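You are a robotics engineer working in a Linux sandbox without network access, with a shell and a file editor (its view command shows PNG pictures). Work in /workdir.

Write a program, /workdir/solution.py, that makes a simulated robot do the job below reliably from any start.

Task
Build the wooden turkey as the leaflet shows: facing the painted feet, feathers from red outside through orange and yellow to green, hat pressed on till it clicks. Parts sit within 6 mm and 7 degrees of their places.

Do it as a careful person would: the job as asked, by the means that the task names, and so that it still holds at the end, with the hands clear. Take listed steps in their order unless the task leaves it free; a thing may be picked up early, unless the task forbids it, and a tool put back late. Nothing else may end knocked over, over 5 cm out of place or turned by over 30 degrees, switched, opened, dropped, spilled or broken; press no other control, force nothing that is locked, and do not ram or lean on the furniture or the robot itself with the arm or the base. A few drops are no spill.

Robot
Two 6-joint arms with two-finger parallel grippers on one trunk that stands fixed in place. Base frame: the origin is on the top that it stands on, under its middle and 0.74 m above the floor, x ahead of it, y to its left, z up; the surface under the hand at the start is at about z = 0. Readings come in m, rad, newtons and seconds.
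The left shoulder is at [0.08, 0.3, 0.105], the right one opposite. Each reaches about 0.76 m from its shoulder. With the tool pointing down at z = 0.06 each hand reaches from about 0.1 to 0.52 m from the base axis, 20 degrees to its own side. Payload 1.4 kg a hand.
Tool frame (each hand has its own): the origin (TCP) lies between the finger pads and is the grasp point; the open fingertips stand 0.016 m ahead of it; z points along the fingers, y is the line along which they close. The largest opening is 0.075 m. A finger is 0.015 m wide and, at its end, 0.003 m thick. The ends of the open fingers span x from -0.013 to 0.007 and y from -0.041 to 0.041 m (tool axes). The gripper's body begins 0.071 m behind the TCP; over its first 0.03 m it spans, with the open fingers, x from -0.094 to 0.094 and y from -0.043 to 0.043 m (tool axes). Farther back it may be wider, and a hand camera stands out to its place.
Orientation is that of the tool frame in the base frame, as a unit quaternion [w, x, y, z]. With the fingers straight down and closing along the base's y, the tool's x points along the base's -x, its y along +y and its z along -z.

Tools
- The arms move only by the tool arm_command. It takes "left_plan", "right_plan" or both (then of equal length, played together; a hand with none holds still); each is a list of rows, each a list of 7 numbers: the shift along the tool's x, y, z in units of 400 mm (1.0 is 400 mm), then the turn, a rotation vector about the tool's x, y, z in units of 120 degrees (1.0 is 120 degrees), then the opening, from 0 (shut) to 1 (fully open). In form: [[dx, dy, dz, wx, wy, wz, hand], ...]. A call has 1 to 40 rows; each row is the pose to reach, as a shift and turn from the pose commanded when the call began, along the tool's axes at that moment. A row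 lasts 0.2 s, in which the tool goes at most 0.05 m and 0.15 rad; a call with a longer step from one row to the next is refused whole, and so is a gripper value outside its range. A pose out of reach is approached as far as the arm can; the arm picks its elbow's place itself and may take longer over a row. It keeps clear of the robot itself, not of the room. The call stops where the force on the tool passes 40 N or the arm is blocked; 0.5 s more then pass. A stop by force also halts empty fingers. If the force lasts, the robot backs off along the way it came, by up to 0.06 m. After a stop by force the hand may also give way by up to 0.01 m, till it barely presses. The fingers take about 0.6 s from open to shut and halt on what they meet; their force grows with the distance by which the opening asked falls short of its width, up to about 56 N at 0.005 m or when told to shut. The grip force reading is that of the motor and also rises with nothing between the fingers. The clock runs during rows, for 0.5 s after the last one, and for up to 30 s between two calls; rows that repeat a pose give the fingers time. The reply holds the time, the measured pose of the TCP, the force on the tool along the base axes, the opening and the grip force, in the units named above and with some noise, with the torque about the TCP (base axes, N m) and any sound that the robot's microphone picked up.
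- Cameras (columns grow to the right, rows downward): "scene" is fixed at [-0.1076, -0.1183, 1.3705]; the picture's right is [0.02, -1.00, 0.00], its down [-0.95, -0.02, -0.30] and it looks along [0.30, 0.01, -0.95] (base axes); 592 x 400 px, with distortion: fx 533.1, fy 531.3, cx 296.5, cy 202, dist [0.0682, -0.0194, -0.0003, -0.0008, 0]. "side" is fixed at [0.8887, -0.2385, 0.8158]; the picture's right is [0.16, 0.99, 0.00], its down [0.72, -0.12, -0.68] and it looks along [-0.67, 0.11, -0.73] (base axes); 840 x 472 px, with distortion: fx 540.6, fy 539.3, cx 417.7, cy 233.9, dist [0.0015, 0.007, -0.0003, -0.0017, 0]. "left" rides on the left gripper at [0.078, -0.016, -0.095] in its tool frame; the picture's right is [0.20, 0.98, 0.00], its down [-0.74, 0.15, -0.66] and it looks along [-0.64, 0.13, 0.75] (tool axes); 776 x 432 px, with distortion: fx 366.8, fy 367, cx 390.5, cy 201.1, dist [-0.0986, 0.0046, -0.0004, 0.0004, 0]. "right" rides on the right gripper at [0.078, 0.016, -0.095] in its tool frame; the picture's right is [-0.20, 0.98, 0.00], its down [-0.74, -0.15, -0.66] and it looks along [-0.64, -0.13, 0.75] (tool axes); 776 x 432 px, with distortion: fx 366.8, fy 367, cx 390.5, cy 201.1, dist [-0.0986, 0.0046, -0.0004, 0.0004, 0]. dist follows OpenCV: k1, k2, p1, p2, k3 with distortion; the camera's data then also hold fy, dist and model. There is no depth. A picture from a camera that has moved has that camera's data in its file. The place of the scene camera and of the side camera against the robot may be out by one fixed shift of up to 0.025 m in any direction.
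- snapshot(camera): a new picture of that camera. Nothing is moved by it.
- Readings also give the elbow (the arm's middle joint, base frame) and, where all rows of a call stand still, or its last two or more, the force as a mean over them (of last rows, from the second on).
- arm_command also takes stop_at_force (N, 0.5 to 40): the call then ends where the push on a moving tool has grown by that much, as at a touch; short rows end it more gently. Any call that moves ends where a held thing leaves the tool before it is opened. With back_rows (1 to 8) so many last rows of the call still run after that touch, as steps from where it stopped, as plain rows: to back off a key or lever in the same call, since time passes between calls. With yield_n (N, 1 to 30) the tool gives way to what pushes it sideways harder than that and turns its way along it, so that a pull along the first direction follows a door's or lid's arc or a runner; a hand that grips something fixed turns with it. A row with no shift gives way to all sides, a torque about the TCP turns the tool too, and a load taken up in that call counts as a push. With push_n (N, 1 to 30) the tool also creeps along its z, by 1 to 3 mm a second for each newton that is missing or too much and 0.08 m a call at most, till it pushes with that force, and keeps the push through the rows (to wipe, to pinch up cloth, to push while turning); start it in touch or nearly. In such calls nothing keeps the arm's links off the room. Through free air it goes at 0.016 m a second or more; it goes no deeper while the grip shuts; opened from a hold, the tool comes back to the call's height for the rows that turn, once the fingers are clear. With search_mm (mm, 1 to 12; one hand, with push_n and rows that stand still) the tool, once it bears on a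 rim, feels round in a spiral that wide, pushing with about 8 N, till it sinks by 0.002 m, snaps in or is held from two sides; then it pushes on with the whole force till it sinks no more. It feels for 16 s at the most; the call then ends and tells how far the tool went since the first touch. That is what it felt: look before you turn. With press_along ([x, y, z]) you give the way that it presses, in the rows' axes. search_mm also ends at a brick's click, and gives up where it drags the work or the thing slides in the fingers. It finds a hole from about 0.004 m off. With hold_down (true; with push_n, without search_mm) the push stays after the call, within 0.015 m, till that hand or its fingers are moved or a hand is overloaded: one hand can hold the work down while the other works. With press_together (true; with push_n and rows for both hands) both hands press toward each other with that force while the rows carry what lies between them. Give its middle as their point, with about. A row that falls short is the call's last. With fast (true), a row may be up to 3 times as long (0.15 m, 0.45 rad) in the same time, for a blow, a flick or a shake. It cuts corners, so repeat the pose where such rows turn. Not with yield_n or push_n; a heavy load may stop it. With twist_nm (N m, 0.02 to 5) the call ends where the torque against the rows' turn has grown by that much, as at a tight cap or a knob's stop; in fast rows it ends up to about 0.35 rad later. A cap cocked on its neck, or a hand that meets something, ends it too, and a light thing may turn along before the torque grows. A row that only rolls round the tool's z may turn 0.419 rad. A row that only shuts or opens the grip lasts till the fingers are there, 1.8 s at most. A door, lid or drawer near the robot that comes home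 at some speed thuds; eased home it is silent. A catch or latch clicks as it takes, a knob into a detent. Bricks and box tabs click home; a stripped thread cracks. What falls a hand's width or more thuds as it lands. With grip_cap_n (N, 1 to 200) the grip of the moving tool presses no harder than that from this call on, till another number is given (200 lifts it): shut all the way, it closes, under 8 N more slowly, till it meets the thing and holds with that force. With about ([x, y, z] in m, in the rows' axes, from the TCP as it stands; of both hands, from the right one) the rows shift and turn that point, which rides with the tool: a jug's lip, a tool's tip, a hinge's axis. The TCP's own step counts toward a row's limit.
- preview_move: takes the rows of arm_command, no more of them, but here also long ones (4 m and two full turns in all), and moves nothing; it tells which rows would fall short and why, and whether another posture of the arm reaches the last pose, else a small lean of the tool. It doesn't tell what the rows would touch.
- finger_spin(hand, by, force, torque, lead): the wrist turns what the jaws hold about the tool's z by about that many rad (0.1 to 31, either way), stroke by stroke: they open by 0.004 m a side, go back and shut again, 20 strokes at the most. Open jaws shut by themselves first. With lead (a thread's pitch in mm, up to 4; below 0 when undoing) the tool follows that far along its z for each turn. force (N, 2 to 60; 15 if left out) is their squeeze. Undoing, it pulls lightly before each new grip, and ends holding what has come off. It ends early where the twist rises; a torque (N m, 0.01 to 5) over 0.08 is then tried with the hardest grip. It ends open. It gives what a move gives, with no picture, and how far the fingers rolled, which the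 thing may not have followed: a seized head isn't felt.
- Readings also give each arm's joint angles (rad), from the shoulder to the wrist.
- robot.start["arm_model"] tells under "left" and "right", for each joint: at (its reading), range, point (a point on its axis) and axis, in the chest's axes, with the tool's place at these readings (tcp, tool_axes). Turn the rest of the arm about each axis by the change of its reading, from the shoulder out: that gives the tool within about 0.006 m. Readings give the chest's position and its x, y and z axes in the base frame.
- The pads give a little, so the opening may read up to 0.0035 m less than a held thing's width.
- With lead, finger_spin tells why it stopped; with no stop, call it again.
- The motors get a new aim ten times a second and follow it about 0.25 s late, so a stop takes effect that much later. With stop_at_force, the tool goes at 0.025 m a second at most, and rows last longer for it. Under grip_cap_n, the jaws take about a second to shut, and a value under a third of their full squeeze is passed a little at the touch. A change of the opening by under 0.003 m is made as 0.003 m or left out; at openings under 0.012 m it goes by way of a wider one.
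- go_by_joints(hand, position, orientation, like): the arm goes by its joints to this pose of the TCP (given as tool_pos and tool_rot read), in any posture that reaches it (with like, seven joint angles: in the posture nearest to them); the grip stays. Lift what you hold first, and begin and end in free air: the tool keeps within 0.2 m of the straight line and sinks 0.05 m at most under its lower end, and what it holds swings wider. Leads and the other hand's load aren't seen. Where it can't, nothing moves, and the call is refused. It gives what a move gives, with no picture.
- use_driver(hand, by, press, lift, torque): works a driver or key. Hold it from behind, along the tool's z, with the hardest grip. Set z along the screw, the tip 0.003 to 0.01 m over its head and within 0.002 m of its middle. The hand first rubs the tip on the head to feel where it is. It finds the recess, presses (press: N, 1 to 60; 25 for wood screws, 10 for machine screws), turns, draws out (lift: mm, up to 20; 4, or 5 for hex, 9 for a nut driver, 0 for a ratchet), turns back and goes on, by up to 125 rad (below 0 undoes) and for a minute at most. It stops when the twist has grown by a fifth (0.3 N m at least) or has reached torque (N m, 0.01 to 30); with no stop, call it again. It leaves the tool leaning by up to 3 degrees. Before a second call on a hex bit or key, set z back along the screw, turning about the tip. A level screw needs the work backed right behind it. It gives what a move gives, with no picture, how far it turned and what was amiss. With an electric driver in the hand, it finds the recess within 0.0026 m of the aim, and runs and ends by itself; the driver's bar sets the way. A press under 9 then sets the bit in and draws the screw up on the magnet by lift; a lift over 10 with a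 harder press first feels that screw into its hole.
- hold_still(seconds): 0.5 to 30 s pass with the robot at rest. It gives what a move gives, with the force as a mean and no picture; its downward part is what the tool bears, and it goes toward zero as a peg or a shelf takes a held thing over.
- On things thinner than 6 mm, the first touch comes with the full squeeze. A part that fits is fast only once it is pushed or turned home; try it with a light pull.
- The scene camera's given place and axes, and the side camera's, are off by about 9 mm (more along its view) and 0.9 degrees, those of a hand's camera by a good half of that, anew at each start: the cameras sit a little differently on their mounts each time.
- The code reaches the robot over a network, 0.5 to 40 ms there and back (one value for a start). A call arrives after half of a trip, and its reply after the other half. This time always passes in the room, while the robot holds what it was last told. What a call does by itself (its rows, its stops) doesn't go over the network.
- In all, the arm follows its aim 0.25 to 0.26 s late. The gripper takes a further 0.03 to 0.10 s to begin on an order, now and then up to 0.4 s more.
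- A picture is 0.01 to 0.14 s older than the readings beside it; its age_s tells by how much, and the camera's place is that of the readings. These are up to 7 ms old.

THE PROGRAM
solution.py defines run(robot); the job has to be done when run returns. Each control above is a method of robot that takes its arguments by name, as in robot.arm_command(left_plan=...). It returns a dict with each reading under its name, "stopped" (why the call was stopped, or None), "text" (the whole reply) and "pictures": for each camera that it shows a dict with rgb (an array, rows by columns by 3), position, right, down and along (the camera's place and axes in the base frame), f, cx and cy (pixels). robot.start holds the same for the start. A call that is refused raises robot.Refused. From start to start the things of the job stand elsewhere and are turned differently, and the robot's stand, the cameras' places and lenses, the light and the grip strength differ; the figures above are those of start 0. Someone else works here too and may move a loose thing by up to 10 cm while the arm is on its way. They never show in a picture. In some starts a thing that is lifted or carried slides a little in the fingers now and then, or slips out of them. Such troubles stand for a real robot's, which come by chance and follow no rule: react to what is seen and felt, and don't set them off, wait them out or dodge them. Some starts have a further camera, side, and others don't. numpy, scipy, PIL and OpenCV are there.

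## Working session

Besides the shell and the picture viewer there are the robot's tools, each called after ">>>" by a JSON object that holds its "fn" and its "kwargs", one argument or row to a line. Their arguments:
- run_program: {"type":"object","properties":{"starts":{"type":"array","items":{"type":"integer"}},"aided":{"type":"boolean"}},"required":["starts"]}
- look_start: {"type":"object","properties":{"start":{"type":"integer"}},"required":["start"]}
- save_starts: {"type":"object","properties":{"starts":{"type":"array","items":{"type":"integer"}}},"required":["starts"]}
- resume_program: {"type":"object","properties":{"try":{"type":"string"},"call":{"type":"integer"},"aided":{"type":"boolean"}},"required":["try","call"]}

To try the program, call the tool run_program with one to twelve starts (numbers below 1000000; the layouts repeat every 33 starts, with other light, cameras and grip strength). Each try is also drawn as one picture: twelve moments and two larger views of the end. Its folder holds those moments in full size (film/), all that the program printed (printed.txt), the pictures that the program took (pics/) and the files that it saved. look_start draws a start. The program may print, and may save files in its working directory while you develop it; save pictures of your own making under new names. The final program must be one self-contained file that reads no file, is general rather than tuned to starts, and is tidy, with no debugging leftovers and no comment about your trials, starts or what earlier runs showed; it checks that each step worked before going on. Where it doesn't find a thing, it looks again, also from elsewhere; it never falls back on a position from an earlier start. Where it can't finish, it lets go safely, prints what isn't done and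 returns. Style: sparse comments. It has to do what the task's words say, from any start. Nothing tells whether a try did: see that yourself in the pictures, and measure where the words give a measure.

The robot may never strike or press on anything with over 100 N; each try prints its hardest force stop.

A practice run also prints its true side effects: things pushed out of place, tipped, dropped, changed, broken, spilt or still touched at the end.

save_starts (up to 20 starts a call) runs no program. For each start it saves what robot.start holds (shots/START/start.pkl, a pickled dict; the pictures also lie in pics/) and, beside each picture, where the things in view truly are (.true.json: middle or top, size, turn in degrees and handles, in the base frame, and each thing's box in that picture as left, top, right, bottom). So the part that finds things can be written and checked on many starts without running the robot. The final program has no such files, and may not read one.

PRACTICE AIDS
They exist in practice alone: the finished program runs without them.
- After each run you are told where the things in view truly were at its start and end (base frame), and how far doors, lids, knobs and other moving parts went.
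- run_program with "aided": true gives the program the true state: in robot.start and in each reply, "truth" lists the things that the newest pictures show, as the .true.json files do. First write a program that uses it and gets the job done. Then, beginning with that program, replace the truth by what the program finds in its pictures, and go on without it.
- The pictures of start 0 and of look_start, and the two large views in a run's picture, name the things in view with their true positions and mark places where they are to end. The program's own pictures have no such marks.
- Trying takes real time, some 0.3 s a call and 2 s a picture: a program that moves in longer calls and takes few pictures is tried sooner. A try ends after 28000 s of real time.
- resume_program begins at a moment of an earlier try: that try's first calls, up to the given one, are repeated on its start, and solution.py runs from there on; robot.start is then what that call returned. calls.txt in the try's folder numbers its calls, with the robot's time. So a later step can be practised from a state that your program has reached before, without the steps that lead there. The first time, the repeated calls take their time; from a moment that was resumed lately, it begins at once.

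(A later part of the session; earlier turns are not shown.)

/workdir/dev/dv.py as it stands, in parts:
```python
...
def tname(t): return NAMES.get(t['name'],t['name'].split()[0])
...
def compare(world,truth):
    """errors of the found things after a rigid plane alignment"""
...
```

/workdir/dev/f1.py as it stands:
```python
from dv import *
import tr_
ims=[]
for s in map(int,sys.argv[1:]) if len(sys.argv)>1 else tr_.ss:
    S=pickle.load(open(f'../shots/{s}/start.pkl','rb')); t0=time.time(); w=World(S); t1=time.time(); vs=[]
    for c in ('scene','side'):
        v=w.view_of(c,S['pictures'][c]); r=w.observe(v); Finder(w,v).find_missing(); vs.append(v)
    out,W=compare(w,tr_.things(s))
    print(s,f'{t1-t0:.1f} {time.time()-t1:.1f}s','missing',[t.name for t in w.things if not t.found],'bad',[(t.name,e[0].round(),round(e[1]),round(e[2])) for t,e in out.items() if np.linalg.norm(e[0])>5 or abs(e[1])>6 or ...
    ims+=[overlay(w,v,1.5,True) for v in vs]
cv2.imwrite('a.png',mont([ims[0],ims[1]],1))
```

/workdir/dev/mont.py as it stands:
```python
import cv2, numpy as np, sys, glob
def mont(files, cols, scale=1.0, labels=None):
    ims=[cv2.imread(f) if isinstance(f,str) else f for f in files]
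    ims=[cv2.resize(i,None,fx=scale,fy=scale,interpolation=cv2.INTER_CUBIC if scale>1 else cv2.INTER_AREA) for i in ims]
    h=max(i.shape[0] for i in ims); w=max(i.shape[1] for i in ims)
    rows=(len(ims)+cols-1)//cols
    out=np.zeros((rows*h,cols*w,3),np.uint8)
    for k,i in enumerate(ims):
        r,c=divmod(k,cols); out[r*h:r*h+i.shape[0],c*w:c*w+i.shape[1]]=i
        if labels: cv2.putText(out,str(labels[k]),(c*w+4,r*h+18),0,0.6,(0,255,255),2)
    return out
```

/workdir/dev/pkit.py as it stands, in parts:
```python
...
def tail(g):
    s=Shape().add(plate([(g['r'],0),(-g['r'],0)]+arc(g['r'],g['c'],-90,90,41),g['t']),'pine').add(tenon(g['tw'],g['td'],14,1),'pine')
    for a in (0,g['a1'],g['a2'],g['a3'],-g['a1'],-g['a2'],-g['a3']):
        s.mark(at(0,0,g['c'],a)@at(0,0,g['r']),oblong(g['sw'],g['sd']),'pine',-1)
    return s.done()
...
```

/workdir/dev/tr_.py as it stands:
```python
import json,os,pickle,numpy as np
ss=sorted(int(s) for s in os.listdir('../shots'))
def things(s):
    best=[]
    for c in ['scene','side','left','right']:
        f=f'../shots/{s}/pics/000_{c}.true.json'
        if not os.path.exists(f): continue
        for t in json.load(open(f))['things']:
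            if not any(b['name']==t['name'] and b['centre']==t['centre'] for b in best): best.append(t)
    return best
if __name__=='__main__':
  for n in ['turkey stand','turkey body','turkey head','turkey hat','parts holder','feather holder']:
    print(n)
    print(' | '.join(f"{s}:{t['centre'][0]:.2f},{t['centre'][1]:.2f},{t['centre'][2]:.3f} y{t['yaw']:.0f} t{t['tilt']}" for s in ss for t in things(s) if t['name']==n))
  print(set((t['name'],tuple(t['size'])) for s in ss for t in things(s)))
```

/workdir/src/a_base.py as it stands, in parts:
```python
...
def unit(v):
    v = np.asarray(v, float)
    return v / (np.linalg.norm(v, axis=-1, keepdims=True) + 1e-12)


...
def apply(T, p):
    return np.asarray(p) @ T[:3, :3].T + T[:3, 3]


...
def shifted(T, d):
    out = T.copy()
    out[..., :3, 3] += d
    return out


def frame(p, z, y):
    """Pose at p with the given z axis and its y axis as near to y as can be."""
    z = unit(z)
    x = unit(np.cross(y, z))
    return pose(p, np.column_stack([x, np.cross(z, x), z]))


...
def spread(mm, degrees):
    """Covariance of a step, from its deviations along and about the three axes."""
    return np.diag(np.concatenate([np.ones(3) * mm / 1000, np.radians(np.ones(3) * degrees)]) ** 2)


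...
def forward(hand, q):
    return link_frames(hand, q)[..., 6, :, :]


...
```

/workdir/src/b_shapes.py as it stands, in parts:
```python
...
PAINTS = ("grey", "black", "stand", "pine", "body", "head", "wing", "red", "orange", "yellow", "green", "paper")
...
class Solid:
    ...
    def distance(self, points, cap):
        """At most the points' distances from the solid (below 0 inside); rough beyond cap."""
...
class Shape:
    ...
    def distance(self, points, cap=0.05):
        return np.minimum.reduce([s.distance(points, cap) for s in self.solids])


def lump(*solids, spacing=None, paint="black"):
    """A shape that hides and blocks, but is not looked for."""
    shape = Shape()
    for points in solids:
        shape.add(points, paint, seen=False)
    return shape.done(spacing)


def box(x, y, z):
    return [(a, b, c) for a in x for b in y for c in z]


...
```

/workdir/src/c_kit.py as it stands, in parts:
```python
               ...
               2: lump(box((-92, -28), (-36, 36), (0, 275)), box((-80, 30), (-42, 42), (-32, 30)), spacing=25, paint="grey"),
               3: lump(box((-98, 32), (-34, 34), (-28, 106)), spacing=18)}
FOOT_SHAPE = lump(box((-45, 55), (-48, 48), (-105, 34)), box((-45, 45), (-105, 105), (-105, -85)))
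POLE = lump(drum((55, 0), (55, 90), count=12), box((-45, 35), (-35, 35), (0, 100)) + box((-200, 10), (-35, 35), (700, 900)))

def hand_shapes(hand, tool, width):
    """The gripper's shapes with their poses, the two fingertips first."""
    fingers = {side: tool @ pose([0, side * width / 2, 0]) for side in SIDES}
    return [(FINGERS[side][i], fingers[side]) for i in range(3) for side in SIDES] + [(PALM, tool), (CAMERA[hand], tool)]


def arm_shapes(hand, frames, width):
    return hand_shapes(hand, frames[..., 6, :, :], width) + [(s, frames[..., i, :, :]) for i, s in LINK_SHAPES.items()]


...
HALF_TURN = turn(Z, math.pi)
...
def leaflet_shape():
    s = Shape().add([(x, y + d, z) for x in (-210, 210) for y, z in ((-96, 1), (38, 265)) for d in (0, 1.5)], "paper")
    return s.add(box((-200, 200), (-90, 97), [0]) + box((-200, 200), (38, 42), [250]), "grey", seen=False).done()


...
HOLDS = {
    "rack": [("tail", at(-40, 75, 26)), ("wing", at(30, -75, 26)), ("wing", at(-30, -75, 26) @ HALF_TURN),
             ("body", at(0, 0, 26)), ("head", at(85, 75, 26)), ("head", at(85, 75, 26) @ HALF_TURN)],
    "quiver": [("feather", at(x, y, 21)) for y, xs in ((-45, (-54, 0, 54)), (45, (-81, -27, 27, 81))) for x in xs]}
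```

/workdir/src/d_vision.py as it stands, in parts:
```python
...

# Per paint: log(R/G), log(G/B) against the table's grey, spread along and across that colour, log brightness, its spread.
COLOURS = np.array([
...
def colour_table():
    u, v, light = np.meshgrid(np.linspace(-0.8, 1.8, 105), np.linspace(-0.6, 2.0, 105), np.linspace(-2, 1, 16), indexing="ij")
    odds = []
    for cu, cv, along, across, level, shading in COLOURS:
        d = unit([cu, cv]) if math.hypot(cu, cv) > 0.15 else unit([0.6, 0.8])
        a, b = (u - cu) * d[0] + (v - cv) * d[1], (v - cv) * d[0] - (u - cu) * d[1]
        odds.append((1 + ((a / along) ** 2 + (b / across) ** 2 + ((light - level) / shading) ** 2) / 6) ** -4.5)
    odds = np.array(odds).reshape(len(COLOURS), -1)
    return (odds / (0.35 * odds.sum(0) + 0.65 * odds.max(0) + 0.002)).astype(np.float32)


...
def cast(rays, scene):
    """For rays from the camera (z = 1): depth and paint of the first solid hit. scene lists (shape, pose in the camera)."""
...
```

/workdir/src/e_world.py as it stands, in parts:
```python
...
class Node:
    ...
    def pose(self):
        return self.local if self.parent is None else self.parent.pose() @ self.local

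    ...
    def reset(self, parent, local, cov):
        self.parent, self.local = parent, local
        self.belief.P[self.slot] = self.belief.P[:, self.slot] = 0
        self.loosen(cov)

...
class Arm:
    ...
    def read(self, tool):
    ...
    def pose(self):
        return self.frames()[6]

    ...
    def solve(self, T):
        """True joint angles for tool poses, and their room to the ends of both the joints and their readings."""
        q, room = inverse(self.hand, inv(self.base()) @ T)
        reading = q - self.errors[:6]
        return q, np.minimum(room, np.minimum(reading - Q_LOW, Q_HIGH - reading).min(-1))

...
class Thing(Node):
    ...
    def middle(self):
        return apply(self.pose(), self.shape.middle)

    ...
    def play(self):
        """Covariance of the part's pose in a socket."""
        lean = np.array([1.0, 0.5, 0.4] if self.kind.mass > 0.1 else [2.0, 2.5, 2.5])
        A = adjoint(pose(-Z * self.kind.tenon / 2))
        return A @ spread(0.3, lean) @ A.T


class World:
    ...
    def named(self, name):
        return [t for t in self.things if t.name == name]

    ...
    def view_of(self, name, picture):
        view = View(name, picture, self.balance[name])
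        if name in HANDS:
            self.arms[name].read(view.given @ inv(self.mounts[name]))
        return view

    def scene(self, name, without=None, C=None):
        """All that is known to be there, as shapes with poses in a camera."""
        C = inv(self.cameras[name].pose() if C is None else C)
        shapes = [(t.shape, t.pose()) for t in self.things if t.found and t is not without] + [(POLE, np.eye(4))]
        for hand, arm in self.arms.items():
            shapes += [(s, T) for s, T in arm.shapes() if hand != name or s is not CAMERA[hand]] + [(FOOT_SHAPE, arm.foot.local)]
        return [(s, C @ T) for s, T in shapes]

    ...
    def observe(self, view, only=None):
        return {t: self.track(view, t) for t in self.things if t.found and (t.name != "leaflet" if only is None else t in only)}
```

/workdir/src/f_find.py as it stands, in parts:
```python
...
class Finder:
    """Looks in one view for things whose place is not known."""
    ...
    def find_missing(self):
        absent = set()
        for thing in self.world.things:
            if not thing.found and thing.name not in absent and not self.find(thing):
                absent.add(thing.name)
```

View /workdir/dev/a.png

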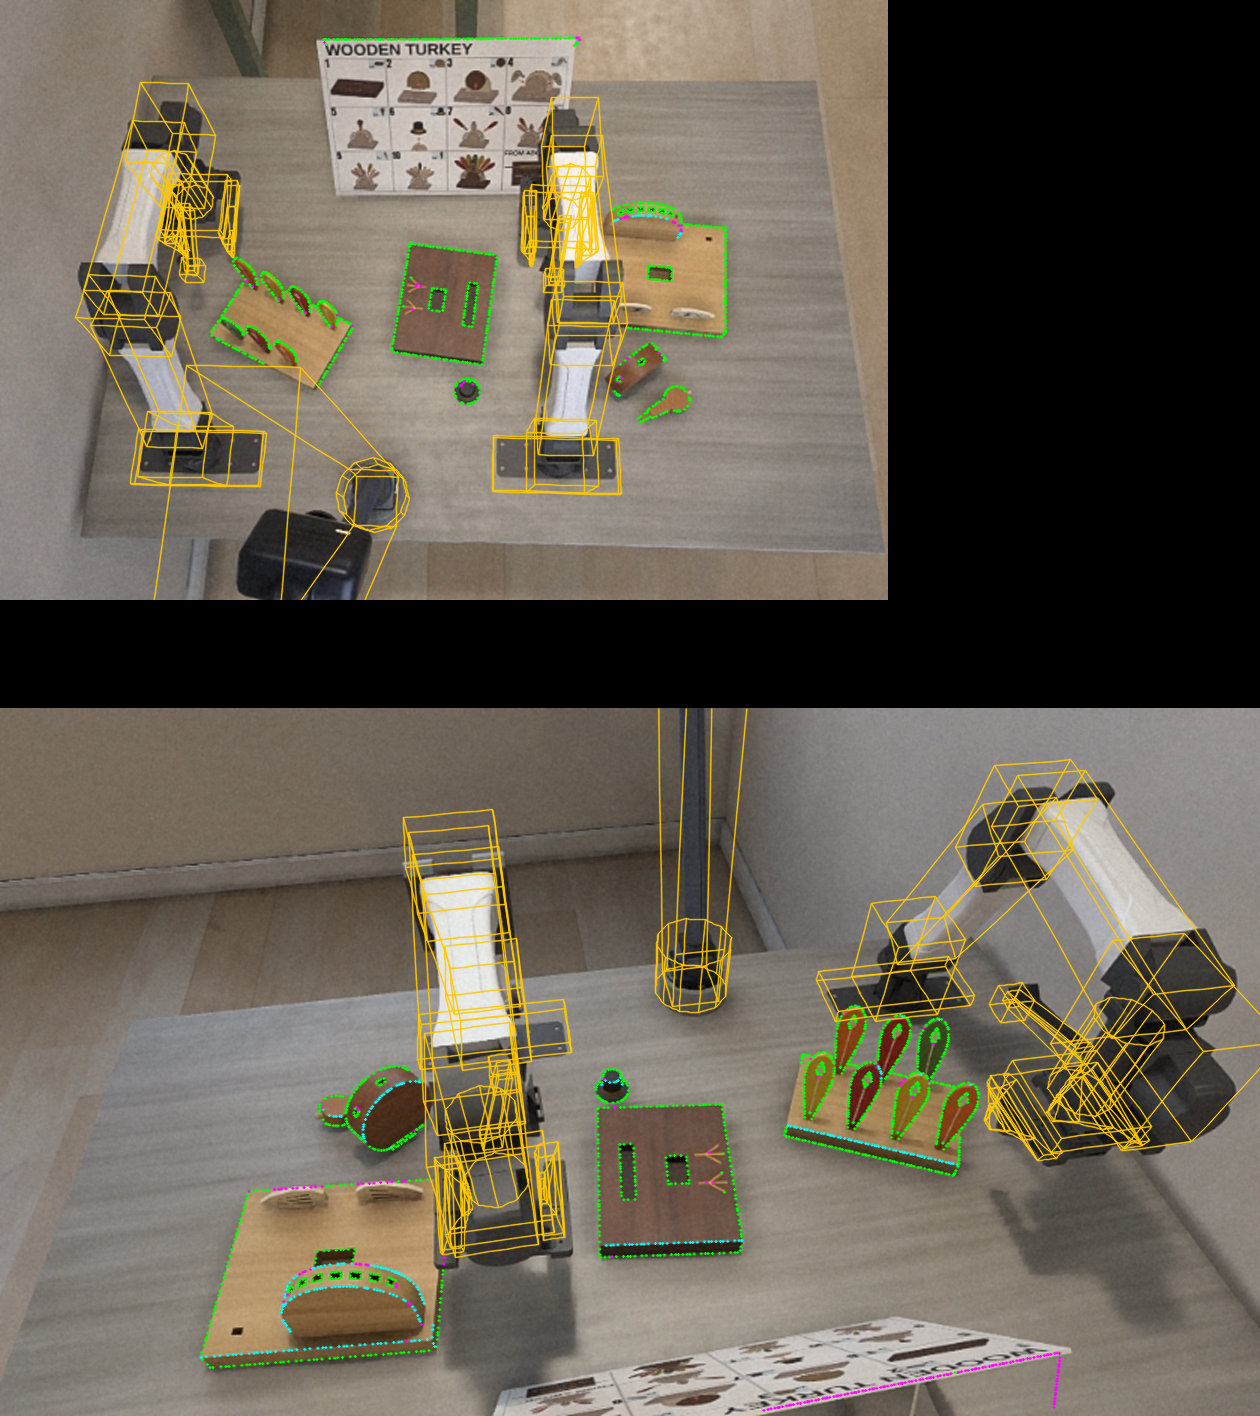

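```bash
cd /workdir; python - <<'E'
s=open('src/c_kit.py').read()
s=s.replace("box((-45, 35), (-35, 35), (0, 100)) + box((-200, 10), (-35, 35), (700, 900)))","box((-30, 30), (-28, 28), (0, 100)) + box((-130, -70), (-28, 28), [720]))")
s=s.replace("box((-200, 200), (-90, 97), [0]) + box((-200, 200), (38, 42), [250])","box((-190, 190), (-80, 97), [0]) + box((-190, 190), (40, 44), [245])")
s=s.replace("box((-98, 32), (-34, 34), (-28, 106))","box((-98, 32), (-42, 42), (-30, 106))")
s=s.replace("box((-45, 55), (-48, 48), (-105, 34)), box((-45, 45), (-105, 105), (-105, -85))","box((-40, 52), (-45, 45), (-105, 32)), box((-40, 40), (-102, 102), (-105, -85))")
open('src/c_kit.py','w').write(s)
E
cd dev; cat > col.py <<'E'
from dv import *
import tr_
D=[]
for s in tr_.ss:
    S=pickle.load(open(f'../shots/{s}/start.pkl','rb')); w=World(S); vs=[]
    for c in ('scene','side'):
        v=w.view_of(c,S['pictures'][c]); w.observe(v); Finder(w,v).find_missing(); vs.append(v)
    rack=w.named('rack')[0]; tail=w.named('tail')[0]
    if rack.found and tail.found:
        F=np.eye(4) if (inv(rack.pose())@tail.pose())[1,3]>0 else HALF_TURN
        for t,(n,so) in zip(w.named('wing'),HOLDS['rack'][1:3]): t.reset(rack,F@so,t.play()); t.found=True; t.support=0
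    for c in HANDS: vs.append(w.view_of(c,S['pictures'][c]))
    out,W=compare(w,tr_.things(s))
    print(s,'missing',[t.name for t in w.things if not t.found],'bad',[(t.name,e[0].round(),round(e[1]),round(e[2])) for t,e in out.items() if np.linalg.norm(e[0])>5 or abs(e[1])>6 or abs(e[2])>8],flush=True)
    for v in vs:
        seen=w.observe(v)
        grid=np.stack(np.meshgrid(np.arange(v.width),np.arange(v.height)),-1)[::2,::2]
        d,p=cast(v.ray(grid.reshape(-1,2)),w.scene(v.name)); p=p.reshape(grid.shape[:2]); cell=v.cell[::2,::2]
        for k in range(-1,len(PAINTS)):
            m=cv2.erode((p==k).astype(np.uint8),np.ones((2,2) if k in(6,) else (3,3),np.uint8))>0
            if v.name in HANDS and k>1 and not any(r and t.kind.paint==k for t,r in seen.items()): continue
            if m.sum()>3: c=cell[m]; D.append((s,v.name,k,c[np.random.permutation(len(c))[:1500]]))
pickle.dump(D,open('col.pkl','wb'))
E
python col.py
```

```text
0 missing [] bad [('head', array([-1.,  0.,  5.]), -180, -8)]
1 missing [] bad [('head', array([-3., -2.,  6.]), 179, 0)]
2 missing ['body'] bad []
3 missing [] bad []
4 missing ['hat', 'orange'] bad [('head', array([-5., -5., -4.]), -160, -15), ('orange', array([ -8., -21.,  -0.]), 2, -2)]
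5 missing ['hat'] bad []
6 missing ['orange'] bad []
8 missing [] bad [('head', array([ 0., -3.,  9.]), -180, 0)]
9 missing [] bad [('leaflet', array([18.,  1., -0.]), 0, 0)]
10 missing ['orange', 'orange'] bad []
11 missing [] bad []
12 missing [] bad [('head', array([1., 0., 7.]), 176, -1)]
13 missing [] bad []
14 missing ['orange'] bad [('head', array([-4.,  1., -3.]), 10, 2)]
15 missing ['head', 'green', 'red', 'orange', 'red', 'orange', 'yellow'] bad []
16 missing ['red', 'red', 'orange', 'yellow'] bad []
17 missing [] bad [('head', array([ 12., 571.,   4.]), 59, 16)]
18 missing [] bad [('head', array([-4.,  1.,  4.]), 178, 3)]
20 missing [] bad [('leaflet', array([96.,  1., -1.]), -180, 0), ('orange', array([ -6., -24.,   0.]), 0, -1)]
21 missing ['leaflet', 'head'] bad []
22 missing ['hat'] bad []
23 missing ['hat'] bad [('leaflet', array([ 94., -10.,  -0.]), -180, 0)]
24 missing ['orange', 'orange', 'yellow'] bad [('leaflet', array([16.,  6., -0.]), 0, 0), ('head', array([ 0., -4.,  8.]), -179, 0), ('red', array([ -3., -22.,   0.]), -1, 0)]
25 missing ['leaflet'] bad []
27 missing [] bad []
28 missing [] bad [('leaflet', array([ 96., -11.,  -1.]), -180, 0)]
29 missing ['orange'] bad [('leaflet', array([14.,  3., -0.]), 0, 0), ('orange', array([ -6., -28.,   0.]), 0, -1)]
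30 missing ['leaflet', 'hat'] bad [('head', array([-2., -3.,  4.]), -175, 5), ('green', array([-105.,   57.,  -73.]), -29, 88)]
40 missing [] bad []
52 missing [] bad []
```

```bash
cd /workdir/dev; cat > col2.py <<'E'
from dv import *
np.set_printoptions(precision=2)
D=pickle.load(open('col.pkl','rb'))
def uvl(c): return np.stack([c//16//105*0.025-0.8,c//16%105*0.025-0.6,c%16*0.2-2],-1)
im=np.full((900,1500,3),255,np.uint8)
cols={-1:(160,160,160),0:(200,200,120),1:(0,0,0),2:(90,40,90),3:(100,200,230),4:(20,40,120),5:(255,0,0),6:(255,200,0),7:(0,0,255),8:(0,130,255),9:(0,220,220),10:(0,160,0),11:(255,0,255)}
for k in range(-1,len(PAINTS)):
    M=np.array([np.median(uvl(c),0) for s,n,p,c in D if p==k])
    if not len(M): continue
    A=np.concatenate([uvl(c[:150]) for s,n,p,c in D if p==k]); med=np.median(A,0)
    d=unit(med[:2]); a=(A[:,:2]-med[:2])@d; b=(A[:,:2]-med[:2])@[-d[1],d[0]]
    mad=lambda x:1.48*np.median(np.abs(x-np.median(x)))
    print(PAINTS[k] if k>=0 else 'bg',len(M),'med',med,'along %.2f across %.2f light %.2f'%(mad(a),mad(b),mad(A[:,2])),'between pics',M.std(0),'corr',np.corrcoef(a,A[:,2])[0,1].round(2),np.percentile(A[:,2],[5,95]))
    for (s,n,p,c) in D:
        if p==k:
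            m=np.median(uvl(c),0)+np.random.normal(size=3)*0.006
            cv2.circle(im,(int((m[0]+0.6)*450),int(800-m[1]*450)),3,cols[k],-1 if n in HANDS else 1)
            cv2.circle(im,(int(1000+np.hypot(*m[:2])*350),int(300-m[2]*350)),3,cols[k],-1 if n in HANDS else 1)
cv2.imwrite('a.png',im)
E
python col2.py
```

```text
bg 120 med [0. 0. 0.] along 0.00 across 0.00 light 0.00 between pics [0.01 0.01 0.03] corr -0.16 [-0.6  0.2]
grey 95 med [-0.03 -0.02  0.2 ] along 0.05 across 0.03 light 0.30 between pics [0.03 0.04 0.18] corr 0.06 [-0.8  0.6]
black 120 med [-0.03 -0.05 -0.8 ] along 0.08 across 0.02 light 0.30 between pics [0.01 0.02 0.22] corr -0.27 [-1.2  0. ]
stand 82 med [ 0.2  0.1 -0.4] along 0.07 across 0.02 light 0.30 between pics [0.04 0.03 0.16] corr -0.3 [-1.  -0.2]
pine 103 med [0.15 0.28 0.  ] along 0.03 across 0.02 light 0.30 between pics [0.01 0.02 0.13] corr -0.25 [-0.6  0.2]
body 66 med [ 0.3   0.23 -0.6 ] along 0.10 across 0.04 light 0.30 between pics [0.06 0.07 0.21] corr -0.18 [-1.  -0.2]
head 59 med [ 0.32  0.35 -0.2 ] along 0.05 across 0.03 light 0.30 between pics [0.05 0.07 0.19] corr -0.2 [-0.8  0. ]
wing 62 med [0.07 0.13 0.  ] along 0.13 across 0.02 light 0.30 between pics [0.05 0.07 0.21] corr -0.56 [-0.4  0.4]
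red 59 med [ 0.85  0.1  -0.8 ] along 0.19 across 0.09 light 0.30 between pics [0.13 0.06 0.19] corr -0.88 [-1.2 -0.2]
orange 62 med [ 0.55  0.63 -0.6 ] along 0.19 across 0.06 light 0.30 between pics [0.09 0.13 0.13] corr -0.76 [-0.8  0. ]
yellow 65 med [ 0.18  0.9  -0.4 ] along 0.20 across 0.03 light 0.30 between pics [0.03 0.11 0.14] corr -0.72 [-0.8  0. ]
green 47 med [-0.2   0.43 -0.6 ] along 0.12 across 0.10 light 0.30 between pics [0.07 0.12 0.15] corr -0.85 [-1.  0.]
paper 52 med [ 0.   -0.02  0.2 ] along 0.04 across 0.04 light 0.30 between pics [0.02 0.03 0.24] corr 0.59 [-0.6  0.4]
```

View /workdir/dev/a.png

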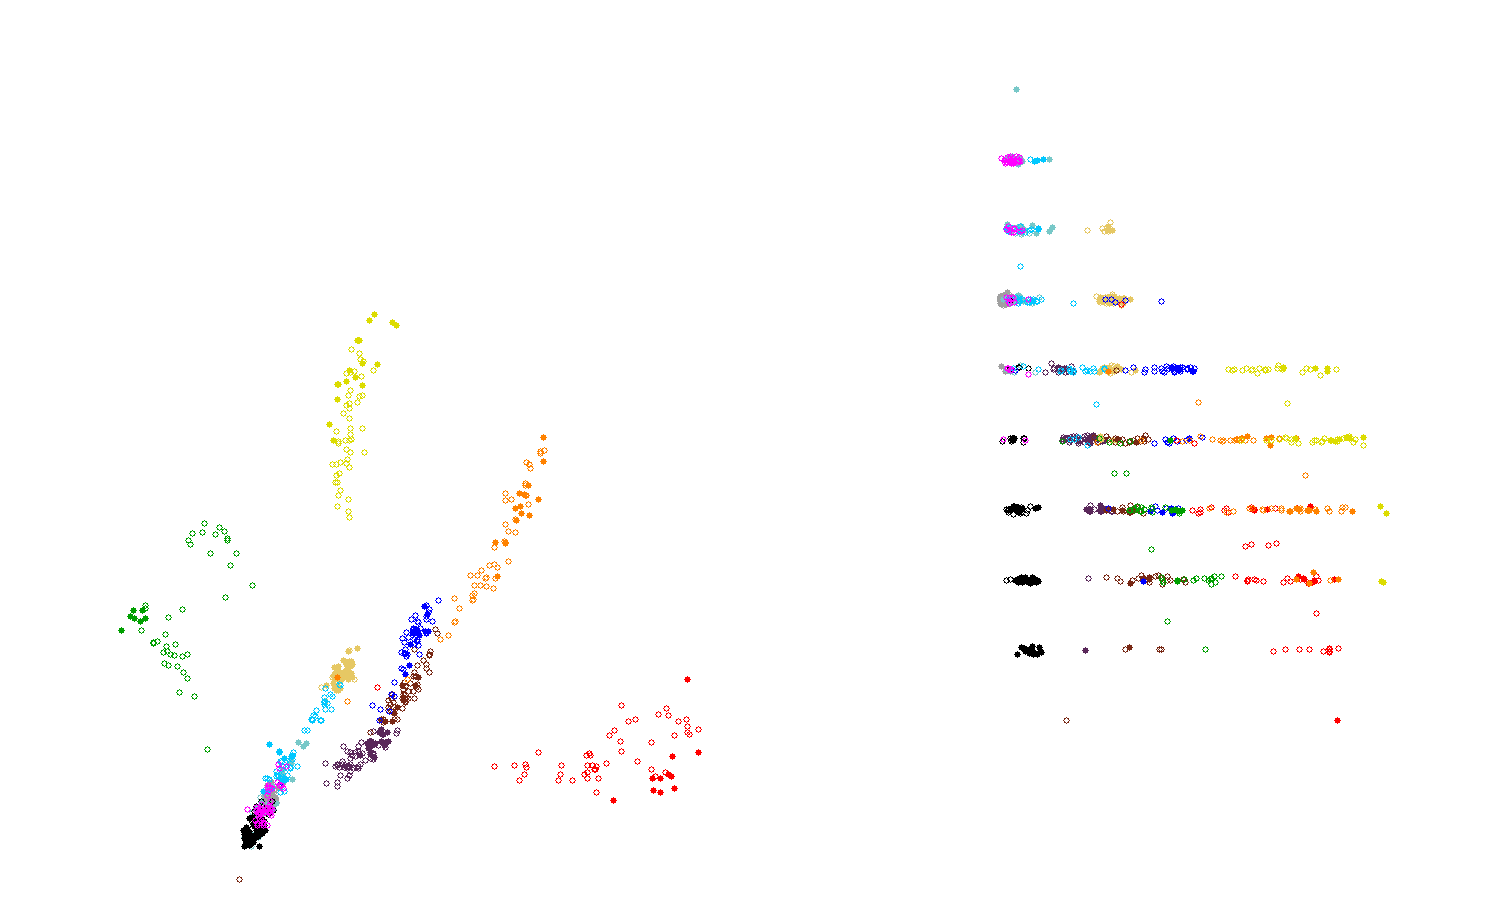

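```bash
cd /workdir; python - <<'E'
s=open('src/d_vision.py').read()
a=s.index('# Per paint'); b=s.index('LIGHT = ')
s=s[:a]+'''# Per paint, against the table's grey: log(R/G) and log(G/B), the direction in which they vary, their spread
# along and across it, log brightness and its spread.
COLOURS = np.array([
    [0.00, 0.00, 60, 0.05, 0.03, -0.15, 0.40],
    [-0.04, -0.06, 55, 0.06, 0.035, -0.90, 0.28],
    [0.21, 0.11, 42, 0.07, 0.03, -0.50, 0.35],
    [0.15, 0.30, 62, 0.06, 0.03, -0.05, 0.38],
    [0.30, 0.24, 60, 0.09, 0.035, -0.55, 0.38],
    [0.32, 0.36, 68, 0.09, 0.035, -0.20, 0.38],
    [0.04, 0.09, 62, 0.07, 0.03, 0.10, 0.38],
    [0.82, 0.08, 8, 0.22, 0.09, -0.70, 0.45],
    [0.55, 0.64, 60, 0.15, 0.06, -0.45, 0.42],
    [0.19, 0.90, 85, 0.21, 0.06, -0.35, 0.42],
    [-0.20, 0.42, 115, 0.14, 0.10, -0.55, 0.42],
    [0.00, -0.02, 60, 0.05, 0.03, 0.35, 0.22]])
'''+s[b:]
s=s.replace('''    for cu, cv, along, across, level, shading in COLOURS:
        d = unit([cu, cv]) if math.hypot(cu, cv) > 0.15 else unit([0.6, 0.8])
''','''    for cu, cv, direction, along, across, level, shading in COLOURS:
        d = math.cos(rad(direction)), math.sin(rad(direction))
''')
open('src/d_vision.py','w').write(s)
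E
cd dev; python f1.py
```

```text
0 0.2 4.2s missing [] bad [('head', array([-1.,  0.,  6.]), -180, -7)] min sup (0.75, 'quiver')
1 0.2 4.1s missing [] bad [('head', array([-2., -1.,  7.]), 179, -1)] min sup (0.78, 'quiver')
2 0.2 4.9s missing [] bad [] min sup (0.77, 'wing')
3 0.2 4.5s missing ['wing'] bad [] min sup (0.66, 'wing')
4 0.2 4.7s missing ['hat'] bad [('head', array([ -6., -14.,  -4.]), -17, -17)] min sup (0.77, 'head')
5 0.2 4.9s missing ['hat'] bad [('head', array([4., 5., 4.]), 179, 2)] min sup (0.8, 'quiver')
6 0.2 4.1s missing [] bad [] min sup (0.73, 'leaflet')
8 0.2 4.8s missing [] bad [('head', array([-0., -2.,  7.]), 180, 0)] min sup (0.73, 'rack')
9 0.2 3.7s missing [] bad [('leaflet', array([16.,  4., -0.]), 0, 0)] min sup (0.72, 'leaflet')
10 0.2 4.2s missing [] bad [] min sup (0.71, 'quiver')
11 0.2 4.0s missing ['orange'] bad [('head', array([-1., -3.,  7.]), 179, 0)] min sup (0.73, 'wing')
12 0.2 4.3s missing [] bad [('head', array([2., 0., 7.]), 176, -1)] min sup (0.65, 'wing')
13 0.2 4.4s missing ['wing'] bad [] min sup (0.66, 'head')
14 0.2 4.2s missing ['orange'] bad [('head', array([-4., -0., -2.]), 10, 0)] min sup (0.64, 'wing')
15 0.2 5.1s missing ['green', 'red', 'orange', 'red', 'orange', 'yellow'] bad [] min sup (0.8, 'hat')
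16 0.2 4.9s missing ['red', 'red', 'orange', 'yellow'] bad [('head', array([1., 1., 4.]), -179, 10)] min sup (0.74, 'green')
17 0.2 4.6s missing ['head'] bad [] min sup (0.79, 'rack')
18 0.1 5.1s missing ['leaflet'] bad [('head', array([-3.,  1.,  4.]), 179, 2)] min sup (0.68, 'wing')
20 0.2 3.5s missing [] bad [('leaflet', array([96.,  1., -1.]), 180, 0), ('head', array([-0., -4.,  8.]), 180, 1)] min sup (0.73, 'green')
21 0.2 4.8s missing ['leaflet', 'wing'] bad [] min sup (0.75, 'quiver')
22 0.2 4.2s missing ['wing', 'wing', 'hat'] bad [] min sup (0.62, 'rack')
23 0.2 3.6s missing ['hat'] bad [('leaflet', array([95., -8., -1.]), -180, 0)] min sup (0.83, 'rack')
24 0.2 4.0s missing ['orange', 'orange', 'yellow'] bad [('leaflet', array([17.,  5., -0.]), 0, 0), ('head', array([ 0., -4.,  8.]), -179, 0)] min sup (0.72, 'leaflet')
25 0.2 4.2s missing ['leaflet'] bad [] min sup (0.8, 'quiver')
27 0.2 4.9s missing ['wing'] bad [] min sup (0.74, 'leaflet')
28 0.2 4.2s missing [] bad [('leaflet', array([ 95., -10.,  -1.]), -180, 0)] min sup (0.8, 'quiver')
29 0.2 4.5s missing ['hat'] bad [('leaflet', array([14.,  1., -0.]), 1, 0), ('orange', array([ 1., 51.,  0.]), -1, 0), ('red', array([ -7., -28.,  -0.]), -1, 0), ('orange', array([-0., 18., -0.]), 0, 4)] min sup (0.66, 'quiver')
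30 0.2 5.6s missing ['leaflet', 'hat'] bad [('head', array([-2., -3.,  4.]), -175, 5), ('green', array([-127.,   77.,  -73.]), -38, 88)] min sup (0.63, 'yellow')
40 0.2 4.3s missing [] bad [] min sup (0.67, 'quiver')
52 0.2 4.3s missing [] bad [] min sup (0.72, 'rack')
```

```bash
cd /workdir; cat > src/g_space.py <<'E'
from f_find import *

# ---------------------------------------------------------------- free space and paths

SLAB = lump(box((-2000, 2000), (-2000, 2000), (-500, 0)))
SLACKS = (0, 0, 0.001, 0.001, 0.003, 0.003, 0.005, 0.006, 0.008, 0.01, 0.01)
FAR = 0.03
PARKED = np.array([0, -0.85, 1.85, 1.25, 0, 0])


def clearance(movers, obstacles, cap=FAR):
    """Least distance, up to cap, for each of n moments. Both lists hold (shape, pose, slack); movers have n poses."""
    out = np.full(len(movers[0][1]), cap)
    to_local = inv(np.array([np.broadcast_to(T, movers[0][1].shape) for _, T, _ in obstacles])
                   if any(T.ndim == 3 for _, T, _ in obstacles) else np.array([T[None] for _, T, _ in obstacles]))
    middles, halves, slacks = (np.array(c)[:, None] for c in zip(*[(s.middle, s.half, k) for s, _, k in obstacles]))
    for shape, T, slack in movers:
        centre = T[:, :3, :3] @ shape.middle + T[:, :3, 3]
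        local = (to_local[..., :3, :3] @ centre[..., None])[..., 0] + to_local[..., :3, 3]
        apart = np.linalg.norm(np.maximum(np.abs(local - middles) - halves, 0), axis=-1) - shape.radius - slack - slacks
        for m in np.flatnonzero((apart < out).any(1)):
            n = np.flatnonzero((apart[m] < out) & (out > -0.004))
            if len(n):
                M = (to_local[m, n] if to_local.shape[1] > 1 else to_local[m]) @ T[n]
                points = shape.probes @ np.swapaxes(M[:, :3, :3], 1, 2) + M[:, None, :3, 3]
                both = slack + slacks[m, 0]
                out[n] = np.minimum(out[n], obstacles[m][0].distance(points, cap + both).min(1) - both)
    return out


def slackened(shapes, extra=0.0):
    return [(s, T, k + extra) for (s, T), k in zip(shapes, SLACKS)]


class Space:
    """Where one arm is free to be. The other arm counts where it stands, unless alone is set."""

    def __init__(self, world, hand, alone=False, ignore=()):
        self.world, self.arm = world, world.arms[hand]
        self.other = other = world.arms[HANDS[hand == "left"]]
        self.things = [t for t in world.things if t.found and t is not self.arm.held and t not in ignore
                       and not (alone and t is other.held)]
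        edges = np.concatenate([apply(t.pose(), t.shape.corners)[:, 1] for t in world.things if t.found] + [[0.39, -0.8]])
        self.fixed = [(SLAB, np.eye(4), 0), (POLE, np.eye(4), 0.012), (FOOT_SHAPE, other.foot.local, 0.005),
                      (SLAB, frame([0, edges.max() + 0.07, 0], -Y, Z), 0), (SLAB, frame([0, edges.min() - 0.1, 0], Y, Z), 0),
                      (SLAB, frame([-0.25, 0, 0], X, Z), 0)]
        if not alone:
            self.fixed += slackened(other.shapes(), 0.002)

    def obstacles(self, without=()):
        return self.fixed + [(t.shape, t.pose(), 0.012 if t.name == "leaflet" else 0) for t in self.things if t not in without]

    def of_arm(self, Q, width, cap=FAR, extra=()):
        """Clearance of the arm at true joint angles Q from the room and from itself."""
        frames = self.arm.frames(Q)
        shapes = slackened(arm_shapes(self.arm.hand, frames, width))
        out = clearance(shapes, self.obstacles() + list(extra), cap)
        own = [(LINK_SHAPES[1], frames[:, 1], -0.004), (FOOT_SHAPE, self.arm.foot.local, 0)]
        out = np.minimum(out, clearance(shapes[:8] + shapes[10:], own, cap) + 0.003)
        out = np.minimum(out, clearance(shapes[7:8], [(LINK_SHAPES[2], frames[:, 2], -0.015)], cap) + 0.003)
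        ahead = (frames[:, 4, :2, 3] - self.arm.foot.local[:2, 3]) * np.column_stack([np.cos(Q[:, 0]), np.sin(Q[:, 0])])
        return np.where(ahead.sum(1) > 0.065, out, -1)

    def of_load(self, Q, shape, local, cap=FAR):
        frames = self.arm.frames(Q)
        own = [(LINK_SHAPES[i], frames[:, i], 0) for i in (1, 2)] + [(FOOT_SHAPE, self.arm.foot.local, 0)]
        load = [(shape, frames[:, 6] @ local, 0)]
        return np.minimum(clearance(load, self.obstacles(), cap), clearance(load, own, cap))

    def at(self, Q, cap=FAR):
        out, held = self.of_arm(Q, self.arm.width, cap), self.arm.held
        return out if held is None else np.minimum(out, self.of_load(Q, held.shape, held.local, cap))

    def path(self, goal, margin=0.02):
        """Corners of a free path in joint space from where the arm is, or None."""
        start, rng = self.arm.angles(), self.world.rng
        ends = np.array([start, goal])
        at_ends = np.minimum(self.at(ends), margin) - 0.0015
        offsets = self.arm.errors[:6]
        low, high = Q_LOW + np.maximum(offsets, 0) + 0.06, Q_HIGH + np.minimum(offsets, 0) - 0.06

        def reach(a, b):
            """The share of the way from a to b that is free."""
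            Q = between(a, b)
            needed = np.minimum((at_ends + 0.12 * sweep(Q[:, None] - ends)).min(1), margin)
            for part in np.array_split(np.arange(len(Q)), len(Q) // 25 + 1):
                blocked = self.at(Q[part], margin + 0.001) < needed[part]
                if blocked.any():
                    return max(part[blocked.argmax()] - 2, 0) / len(Q)
            return 1.0

        def shorten(corners):
            out = corners[:1]
            while len(corners) > 1:
                k = next(k for k in range(len(corners) - 1, 0, -1) if k == 1 or reach(corners[0], corners[k]) == 1)
                corners = corners[k:]
                out.append(corners[0])
            return out

        if reach(start, goal) == 1:
            return [start, goal]
        trees = [[[start]], [[goal]]]
        for attempt in range(260):
            grown, met = trees[attempt % 2], trees[1 - attempt % 2]
            aim = self.escape(grown[0][0], attempt // 2, low, high)
            if aim is None:
                mix = rng.uniform(0, 1, 6)
                aim = np.clip(mix * start + (1 - mix) * goal + rng.normal(size=6) * (0.3 + attempt / 250) - 0.3 * np.eye(6)[1], low, high)
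            branch = grown[0] if attempt < 8 else min(grown, key=lambda b: sweep(b[-1] - aim))
            share = reach(branch[-1], aim)
            if share * sweep(aim - branch[-1]) < 0.02:
                continue
            branch = branch + [branch[-1] + share * (aim - branch[-1])]
            grown.append(branch)
            for other in sorted(met, key=lambda b: sweep(b[-1] - branch[-1]))[:2]:
                if reach(branch[-1], other[-1]) == 1:
                    corners = branch + other[::-1]
                    return shorten(corners if attempt % 2 == 0 else corners[::-1])
        return None

    def escape(self, q, attempt, low, high):
        """Likely first moves out of a tight place."""
        if attempt in (0, 3):
            return np.clip(q - np.eye(6)[1] * (0.5 + 0.1 * attempt), low, high)
        if attempt in (1, 2):
            T = self.arm.frames(q)[6]
            out, room = self.arm.solve(shifted(T, 0.08 * (Z if attempt == 1 else -T[:3, 2])))
            return np.clip(out, low, high) if room > -0.3 else None
        return None


def sweep(change):
    """About how far parts of the arm move for a change of the joint angles."""
    return np.linalg.norm(change * [0.5, 0.5, 0.45, 0.3, 0.25, 0.16], axis=-1)


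def between(a, b, spacing=0.014):
    return np.linspace(a, b, int(sweep(b - a) / spacing) + 2)
E
cat > src/h_plan.py <<'E'
from g_space import *

# ---------------------------------------------------------------- choosing grasps

STANDOFF = 0.055
HOVER = 0.014
HANDOVER_COST = 1.6


def squeeze_cost(room, clear):
    """Cost of little room to the joints' ends and little clearance; infinite where there is too little."""
    cost = (np.maximum(0.3 - room, 0) / 0.2) ** 2 + (np.maximum(0.008 - clear, 0) / 0.005) ** 2
    return np.where((room > 0.05) & (clear > 0.0012), cost, np.inf)


class Hold:
    """One way for a hand to hold a part at a site: the tool stands at site @ turn @ grasp."""

    def __init__(self, hand, grasp, turn, cost, opening=OPENING, back=None):
        self.hand, self.grasp, self.turn, self.cost, self.opening, self.back = hand, grasp, turn, cost, opening, back

    def tool(self, site):
        return site @ self.turn @ self.grasp.pose


class Site:
    """A pose where a part stands or is to stand, and the straight way out of it."""

    def __init__(self, thing, T, socket, seating=False):
        self.thing, self.pose, self.seating = thing, T, seating
        self.axis = T[:3, 2] if socket else Z
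        self.rise = (thing.kind.tenon if socket else 0.015) + HOVER


def holds(world, site, hand, grasps):
    """The ways in which the hand can reach a site with these grasps, take or leave the part and go, cheapest first."""
    thing, arm = site.thing, world.arms[hand]
    space = Space(world, hand, alone=True, ignore=[thing])
    pairs = [(g, t) for g in grasps for t in thing.kind.turns]
    tools = np.array([site.pose @ t @ g.pose for g, t in pairs])
    stages = [arm.solve(shifted(tools, site.axis * site.rise * s)) for s in (0, 0.5, 1)]
    room = np.min([r for _, r in stages], 0)
    out = []
    for width in {g.width for g in grasps}:
        k = np.array([i for i, (g, _) in enumerate(pairs) if g.width == width and room[i] > 0.05], int)
        clear = np.full(len(k), 0.012)
        for Q, _ in stages:
            if len(k):
                clear = np.minimum(clear, space.of_arm(Q[k], width, 0.012))
                k, clear = k[clear > 0.0012], clear[clear > 0.0012]
        best = [None] * len(k)
        for gape in (0.03, 0.016, 0.008):
            opening = min(width + gape, OPENING)
            for way, length in ((0, STANDOFF), (1, STANDOFF), (0, 0.6 * STANDOFF)):
                j = np.array([j for j, b in enumerate(best) if b is None or b.cost > pairs[k[j]][0].cost
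                              + squeeze_cost(room[k[j]], clear[j]) + 1.0], int)
                if not len(j):
                    continue
                T = tools[k[j]]
                back = unit(-T[:, :3, 2] + way * 1.5 * site.axis) * length
                solved = [arm.solve(shifted(T, back * s)) for s in (0, 0.3, 0.6, 1)]
                free = space.of_arm(np.concatenate([q for q, _ in solved]), opening, 0.012, [(thing.shape, site.pose, -0.002)])
                free = free.reshape(4, -1).min(0)
                costs = squeeze_cost(np.minimum(room[k[j]], solved[-1][1] + 0.03), np.minimum(clear[j], free))
                costs += 0.1 * way + 10 * (STANDOFF - length) + 8 * (0.03 - gape)
                for i, cost, b in zip(j, costs, back):
                    grasp, turn_ = pairs[k[i]]
                    if np.isfinite(cost) and (best[i] is None or cost + grasp.cost < best[i].cost):
                        best[i] = Hold(hand, grasp, turn_, cost + grasp.cost, opening, b)
        out += [b for b in best if b]
    for hold in out:
        slant = 1 + hold.tool(site.pose)[:3, 2] @ site.axis
        hold.cost += slant * (0.9 if site.seating else 0.3)
    return sorted(out, key=lambda h: h.cost)


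class Meeting:
    """A pose of the part at which one hand passes it to the other."""

    def __init__(self, site, giver, taker):
        self.site, self.giver, self.taker = site, giver, taker


def with_standoff(hand, T, width, gape):
    """The gripper's shapes shut and open on its way to the poses T."""
    backed = np.concatenate([T @ pose(-Z * d) for d in (0, 0.02, 0.04)])
    return [slackened(hand_shapes(hand, backed, w)) for w in (width, min(width + gape, OPENING))]


def apart(giver, takers):
    """Clearance between a holding gripper and others that come to the same part, when they come and when it leaves."""
    hand, width = takers[0].hand, takers[0].grasp.width
    T = np.array([t.turn @ t.grasp.pose for t in takers])
    shut = slackened(hand_shapes(giver.hand, giver.grasp.pose, giver.grasp.width))
    out = clearance(with_standoff(hand, T, width, 0.024)[1], shut, 0.012).reshape(3, -1).min(0)
    k = np.flatnonzero(out > 0.002)
    if len(k):
        local = inv(T[k]) @ giver.grasp.pose
        still = slackened(hand_shapes(hand, np.eye(4), width))
        for shapes in with_standoff(giver.hand, local, giver.grasp.width, 0.016):
            out[k] = np.minimum(out[k], clearance(shapes, still, 0.012).reshape(3, -1).min(0))
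    return out


def meeting(world, thing, giver, taker):
    """A pose of the part that both hands reach well, or None."""
    count, rng = 2500, world.rng
    sites = np.tile(np.eye(4), (count, 1, 1))
    sites[:, :3, :3] = Rotation.random(count, rng).as_matrix()
    sites[:, :3, 3] = rng.uniform([0.2, -0.14, 0.2], [0.46, 0.14, 0.42], (count, 3))
    k, room, angles = np.arange(count), np.full(count, 0.45), {}
    for hold in (giver, taker):
        for back in (0, STANDOFF):
            q, r = world.arms[hold.hand].solve(hold.tool(sites[k]) @ pose(-Z * back))
            angles[hold.hand, back] = np.zeros((count, 6))
            angles[hold.hand, back][k], room[k] = q, np.minimum(room[k], r)
            k = k[room[k] > 0.1]
    k = k[np.argsort(-room[k] + 0.3 * sites[k, 2, 3])[:14]]
    if not len(k):
        return None
    clear = np.full(len(k), 0.025)
    for hold, other in ((giver, taker), (taker, giver)):
        space = Space(world, hold.hand, alone=True, ignore=[thing])
        standing = slackened(space.other.shapes(angles[other.hand, 0][k]))
        for back in (0, STANDOFF):
            Q = angles[hold.hand, back][k]
            clear = np.minimum(clear, space.of_arm(Q, hold.grasp.width + 0.024, 0.025))
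            clear = np.minimum(clear, clearance(slackened(space.arm.shapes(Q))[8:], standing, 0.025))
        clear = np.minimum(clear, clearance([(thing.shape, sites[k], 0)], space.obstacles() + standing[8:], 0.025))
    best = np.argmax(np.minimum(clear, 0.02) * 20 + room[k] - 9 * (clear < 0.01))
    return Meeting(sites[k[best]], giver, taker) if clear[best] >= 0.01 else None


class Router:
    """Finds the chain of grasps that takes a part to its goal."""

    def __init__(self, world, thing, goal):
        self.world, self.thing = world, thing
        self.grasps = thing.kind.grasps
        self.ends = {hand: {} for hand in HANDS}
        self.goal = goal
        for hand in HANDS:
            for hold in holds(world, goal, hand, self.grasps):
                self.ends[hand].setdefault(hold.grasp, hold)

    def takers(self, giver, costs):
        """Holds of the other hand, among the grasps in costs, that can take the part over; cheapest first."""
        hand = HANDS[giver.hand == "left"]
        options = [Hold(hand, g, t, c) for g, c in costs.items() for t in self.thing.kind.turns[:2]
                   if (t @ g.pose)[:3, 2] @ giver.grasp.pose[:3, 2] < 0.5]
        out = []
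        for width in {h.grasp.width for h in options}:
            group = [h for h in options if h.grasp.width == width]
            for hold, clear in zip(group, apart(giver, group)):
                hold.cost += float(squeeze_cost(1, clear - 0.002)) + HANDOVER_COST
                hold.opening = min(width + 0.024, OPENING)
                out.append(hold)
        return sorted((h for h in out if np.isfinite(h.cost)), key=lambda h: h.cost)

    def pass_once(self, giver, limit=np.inf):
        """Cost and meeting for a hand-over after which the part can be set in."""
        ends = self.ends[HANDS[giver.hand == "left"]]
        for taker in self.takers(giver, {g: h.cost for g, h in ends.items() if h.cost + HANDOVER_COST < limit})[:6]:
            found = taker.cost < limit and meeting(self.world, self.thing, giver, taker)
            if found:
                return taker.cost, found
        return np.inf, None

    def pass_twice(self, giver):
        takers = self.takers(giver, {g: g.cost for g in self.grasps}) if self.ends[giver.hand] else []
        for i in np.argsort([t.cost + self.world.rng.uniform(0, 1) for t in takers])[:25]:
            cost, _ = self.pass_once(takers[i])
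            found = np.isfinite(cost) and meeting(self.world, self.thing, giver, takers[i])
            if found:
                return takers[i].cost + cost, found
        return np.inf, None

    def first_hold(self, site):
        """The best hold to pick the part up with, and the cost of the whole chain."""
        starts = {}
        for hold in sorted((h for hand in HANDS for h in holds(self.world, site, hand, self.grasps)), key=lambda h: h.cost):
            starts.setdefault((hold.hand, hold.grasp), hold)
        starts = list(starts.values())
        direct = [(h.cost + self.ends[h.hand][h.grasp].cost - h.grasp.cost, h) for h in starts if h.grasp in self.ends[h.hand]]
        best, choice = min(direct, key=lambda d: d[0], default=(np.inf, None))
        for hand in HANDS:
            options = [h for h in starts if h.hand == hand]
            for hold in options[:4] + options[4::max(1, len(options) // 6)]:
                if hold.cost + HANDOVER_COST + 0.3 < best:
                    cost = hold.cost + self.pass_once(hold, best - hold.cost - 0.3)[0]
                    best, choice = (cost, hold) if cost < best else (best, choice)
        for hold in starts[:4] + starts[4::8] if choice is None else ():
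            cost = hold.cost + self.pass_twice(hold)[0]
            if np.isfinite(cost):
                return hold, cost
        return choice, best


def build_steps(world):
    """The leaflet's steps: the kind of part, what it goes into, and the socket."""
    stand, tail, body, head = (world.named(n)[0] for n in ("stand", "tail", "body", "head"))
    steps = [("tail", stand, TAIL_SLOT), ("body", stand, BODY_SLOT)] + [("wing", body, s) for s in WING_SOCKETS]
    steps += [("head", body, NECK_SOCKET), ("hat", head, HAT_SEAT)]
    return steps + [(FEATHERS[3 - abs(k)], tail, FAN_SOCKETS[k]) for k in (-3, 3, -2, 2, -1, 1, 0)]
E
cat > dev/p1.py <<'E'
from dv import *
from h_plan import *
import tr_
def true_world(s):
    S=pickle.load(open(f'../shots/{s}/start.pkl','rb')); w=World(S); T=tr_.things(s)
    for u in T:
        t=[t for t in w.named(tname(u)) if not t.found][0]
        R=rot(Z*rad(u['yaw']))
        if u['tilt']>30: R=R@rot(X*rad(-90 if t.name=='head' and u['tilt']>88 else u['tilt']))
        t.reset(None,pose(u['centre'],R)@pose(-t.shape.middle),spread(1,1)); t.found=True
    if not w.named('rack')[0].found:
        t=w.named('rack')[0]; t.reset(None,w.named('tail')[0].pose()@inv(at(-40,75,26)),spread(1,1)); t.found=True
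    if not w.named('quiver')[0].found:
        t=w.named('quiver')[0]; g=w.named('green')[0].pose(); t.reset(None,g@inv(at(-54,-42,21)),spread(1,1)); t.found=True
    if not w.named('leaflet')[0].found:
        t=w.named('leaflet')[0]; c=w.named('stand')[0].middle(); t.reset(None,pose([max(0.6,c[0]+0.27),c[1],0],rot(-Z*rad(90))),spread(1,1)); t.found=True
    for h,a in w.arms.items(): a.read(forward(h,PARKED))
    return w
if __name__=='__main__':
  for s in map(int,sys.argv[1:]) if len(sys.argv)>1 else tr_.ss:
    w=true_world(s); st=w.named('stand')[0].pose(); t0=time.time(); line=f'{s:2d} ({st[0,3]:.2f},{st[1,3]:.2f},{math.degrees(math.atan2(st[1,0],st[0,0])):.0f})'
    for name,owner,so in build_steps(w):
        t=[t for t in w.named(name) if not t.placed][0]
        r=Router(w,t,Site(t,owner.pose()@so,True,True)); h,c=r.first_hold(Site(t,t.pose(),name not in('body','head','hat')))
        if h is None: line+=f' {name[:2]}:NONE({len(r.ends["left"])},{len(r.ends["right"])})'
        else:
            d=h.grasp in r.ends[h.hand] and abs(c-(h.cost+r.ends[h.hand][h.grasp].cost-h.grasp.cost))<1e-6
            line+=f' {name[:2]}:{h.hand[0].upper()}{"" if d else ">"}{"e" if abs(h.grasp.pose[1,1])<0.5 else ""}{c:.1f}'
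        t.reset(owner,so,t.play()); t.placed=True
    print(line,f'{time.time()-t0:.0f}s',flush=True)
E
cd dev; python p1.py 0 1 2
```

```text
 0 (0.33,-0.11,173) ta:R1.0 bo:R0.5 wi:R0.4 wi:R>7.8 he:Re1.8 ha:R0.5 re:R>4.6 re:Le1.0 or:L>6.9 or:R1.1 ye:R0.9 ye:R1.1 gr:R1.1 3s
 1 (0.40,-0.16,-68) ta:NONE(0,0) bo:R1.2 wi:R>5.9 wi:R2.0 he:R>e6.1 ha:R1.9 re:Re1.0 re:Re0.9 or:L0.4 or:NONE(0,0) ye:L>4.2 ye:NONE(0,0) gr:NONE(0,0) 2s
 2 (0.37,-0.12,2) ta:R1.2 bo:R1.3 wi:R>5.3 wi:R0.5 he:R>e7.5 ha:R0.5 re:Le0.8 re:L>e5.6 or:L1.6 or:R1.2 ye:R>3.9 ye:NONE(0,0) gr:NONE(0,4) 3s
```

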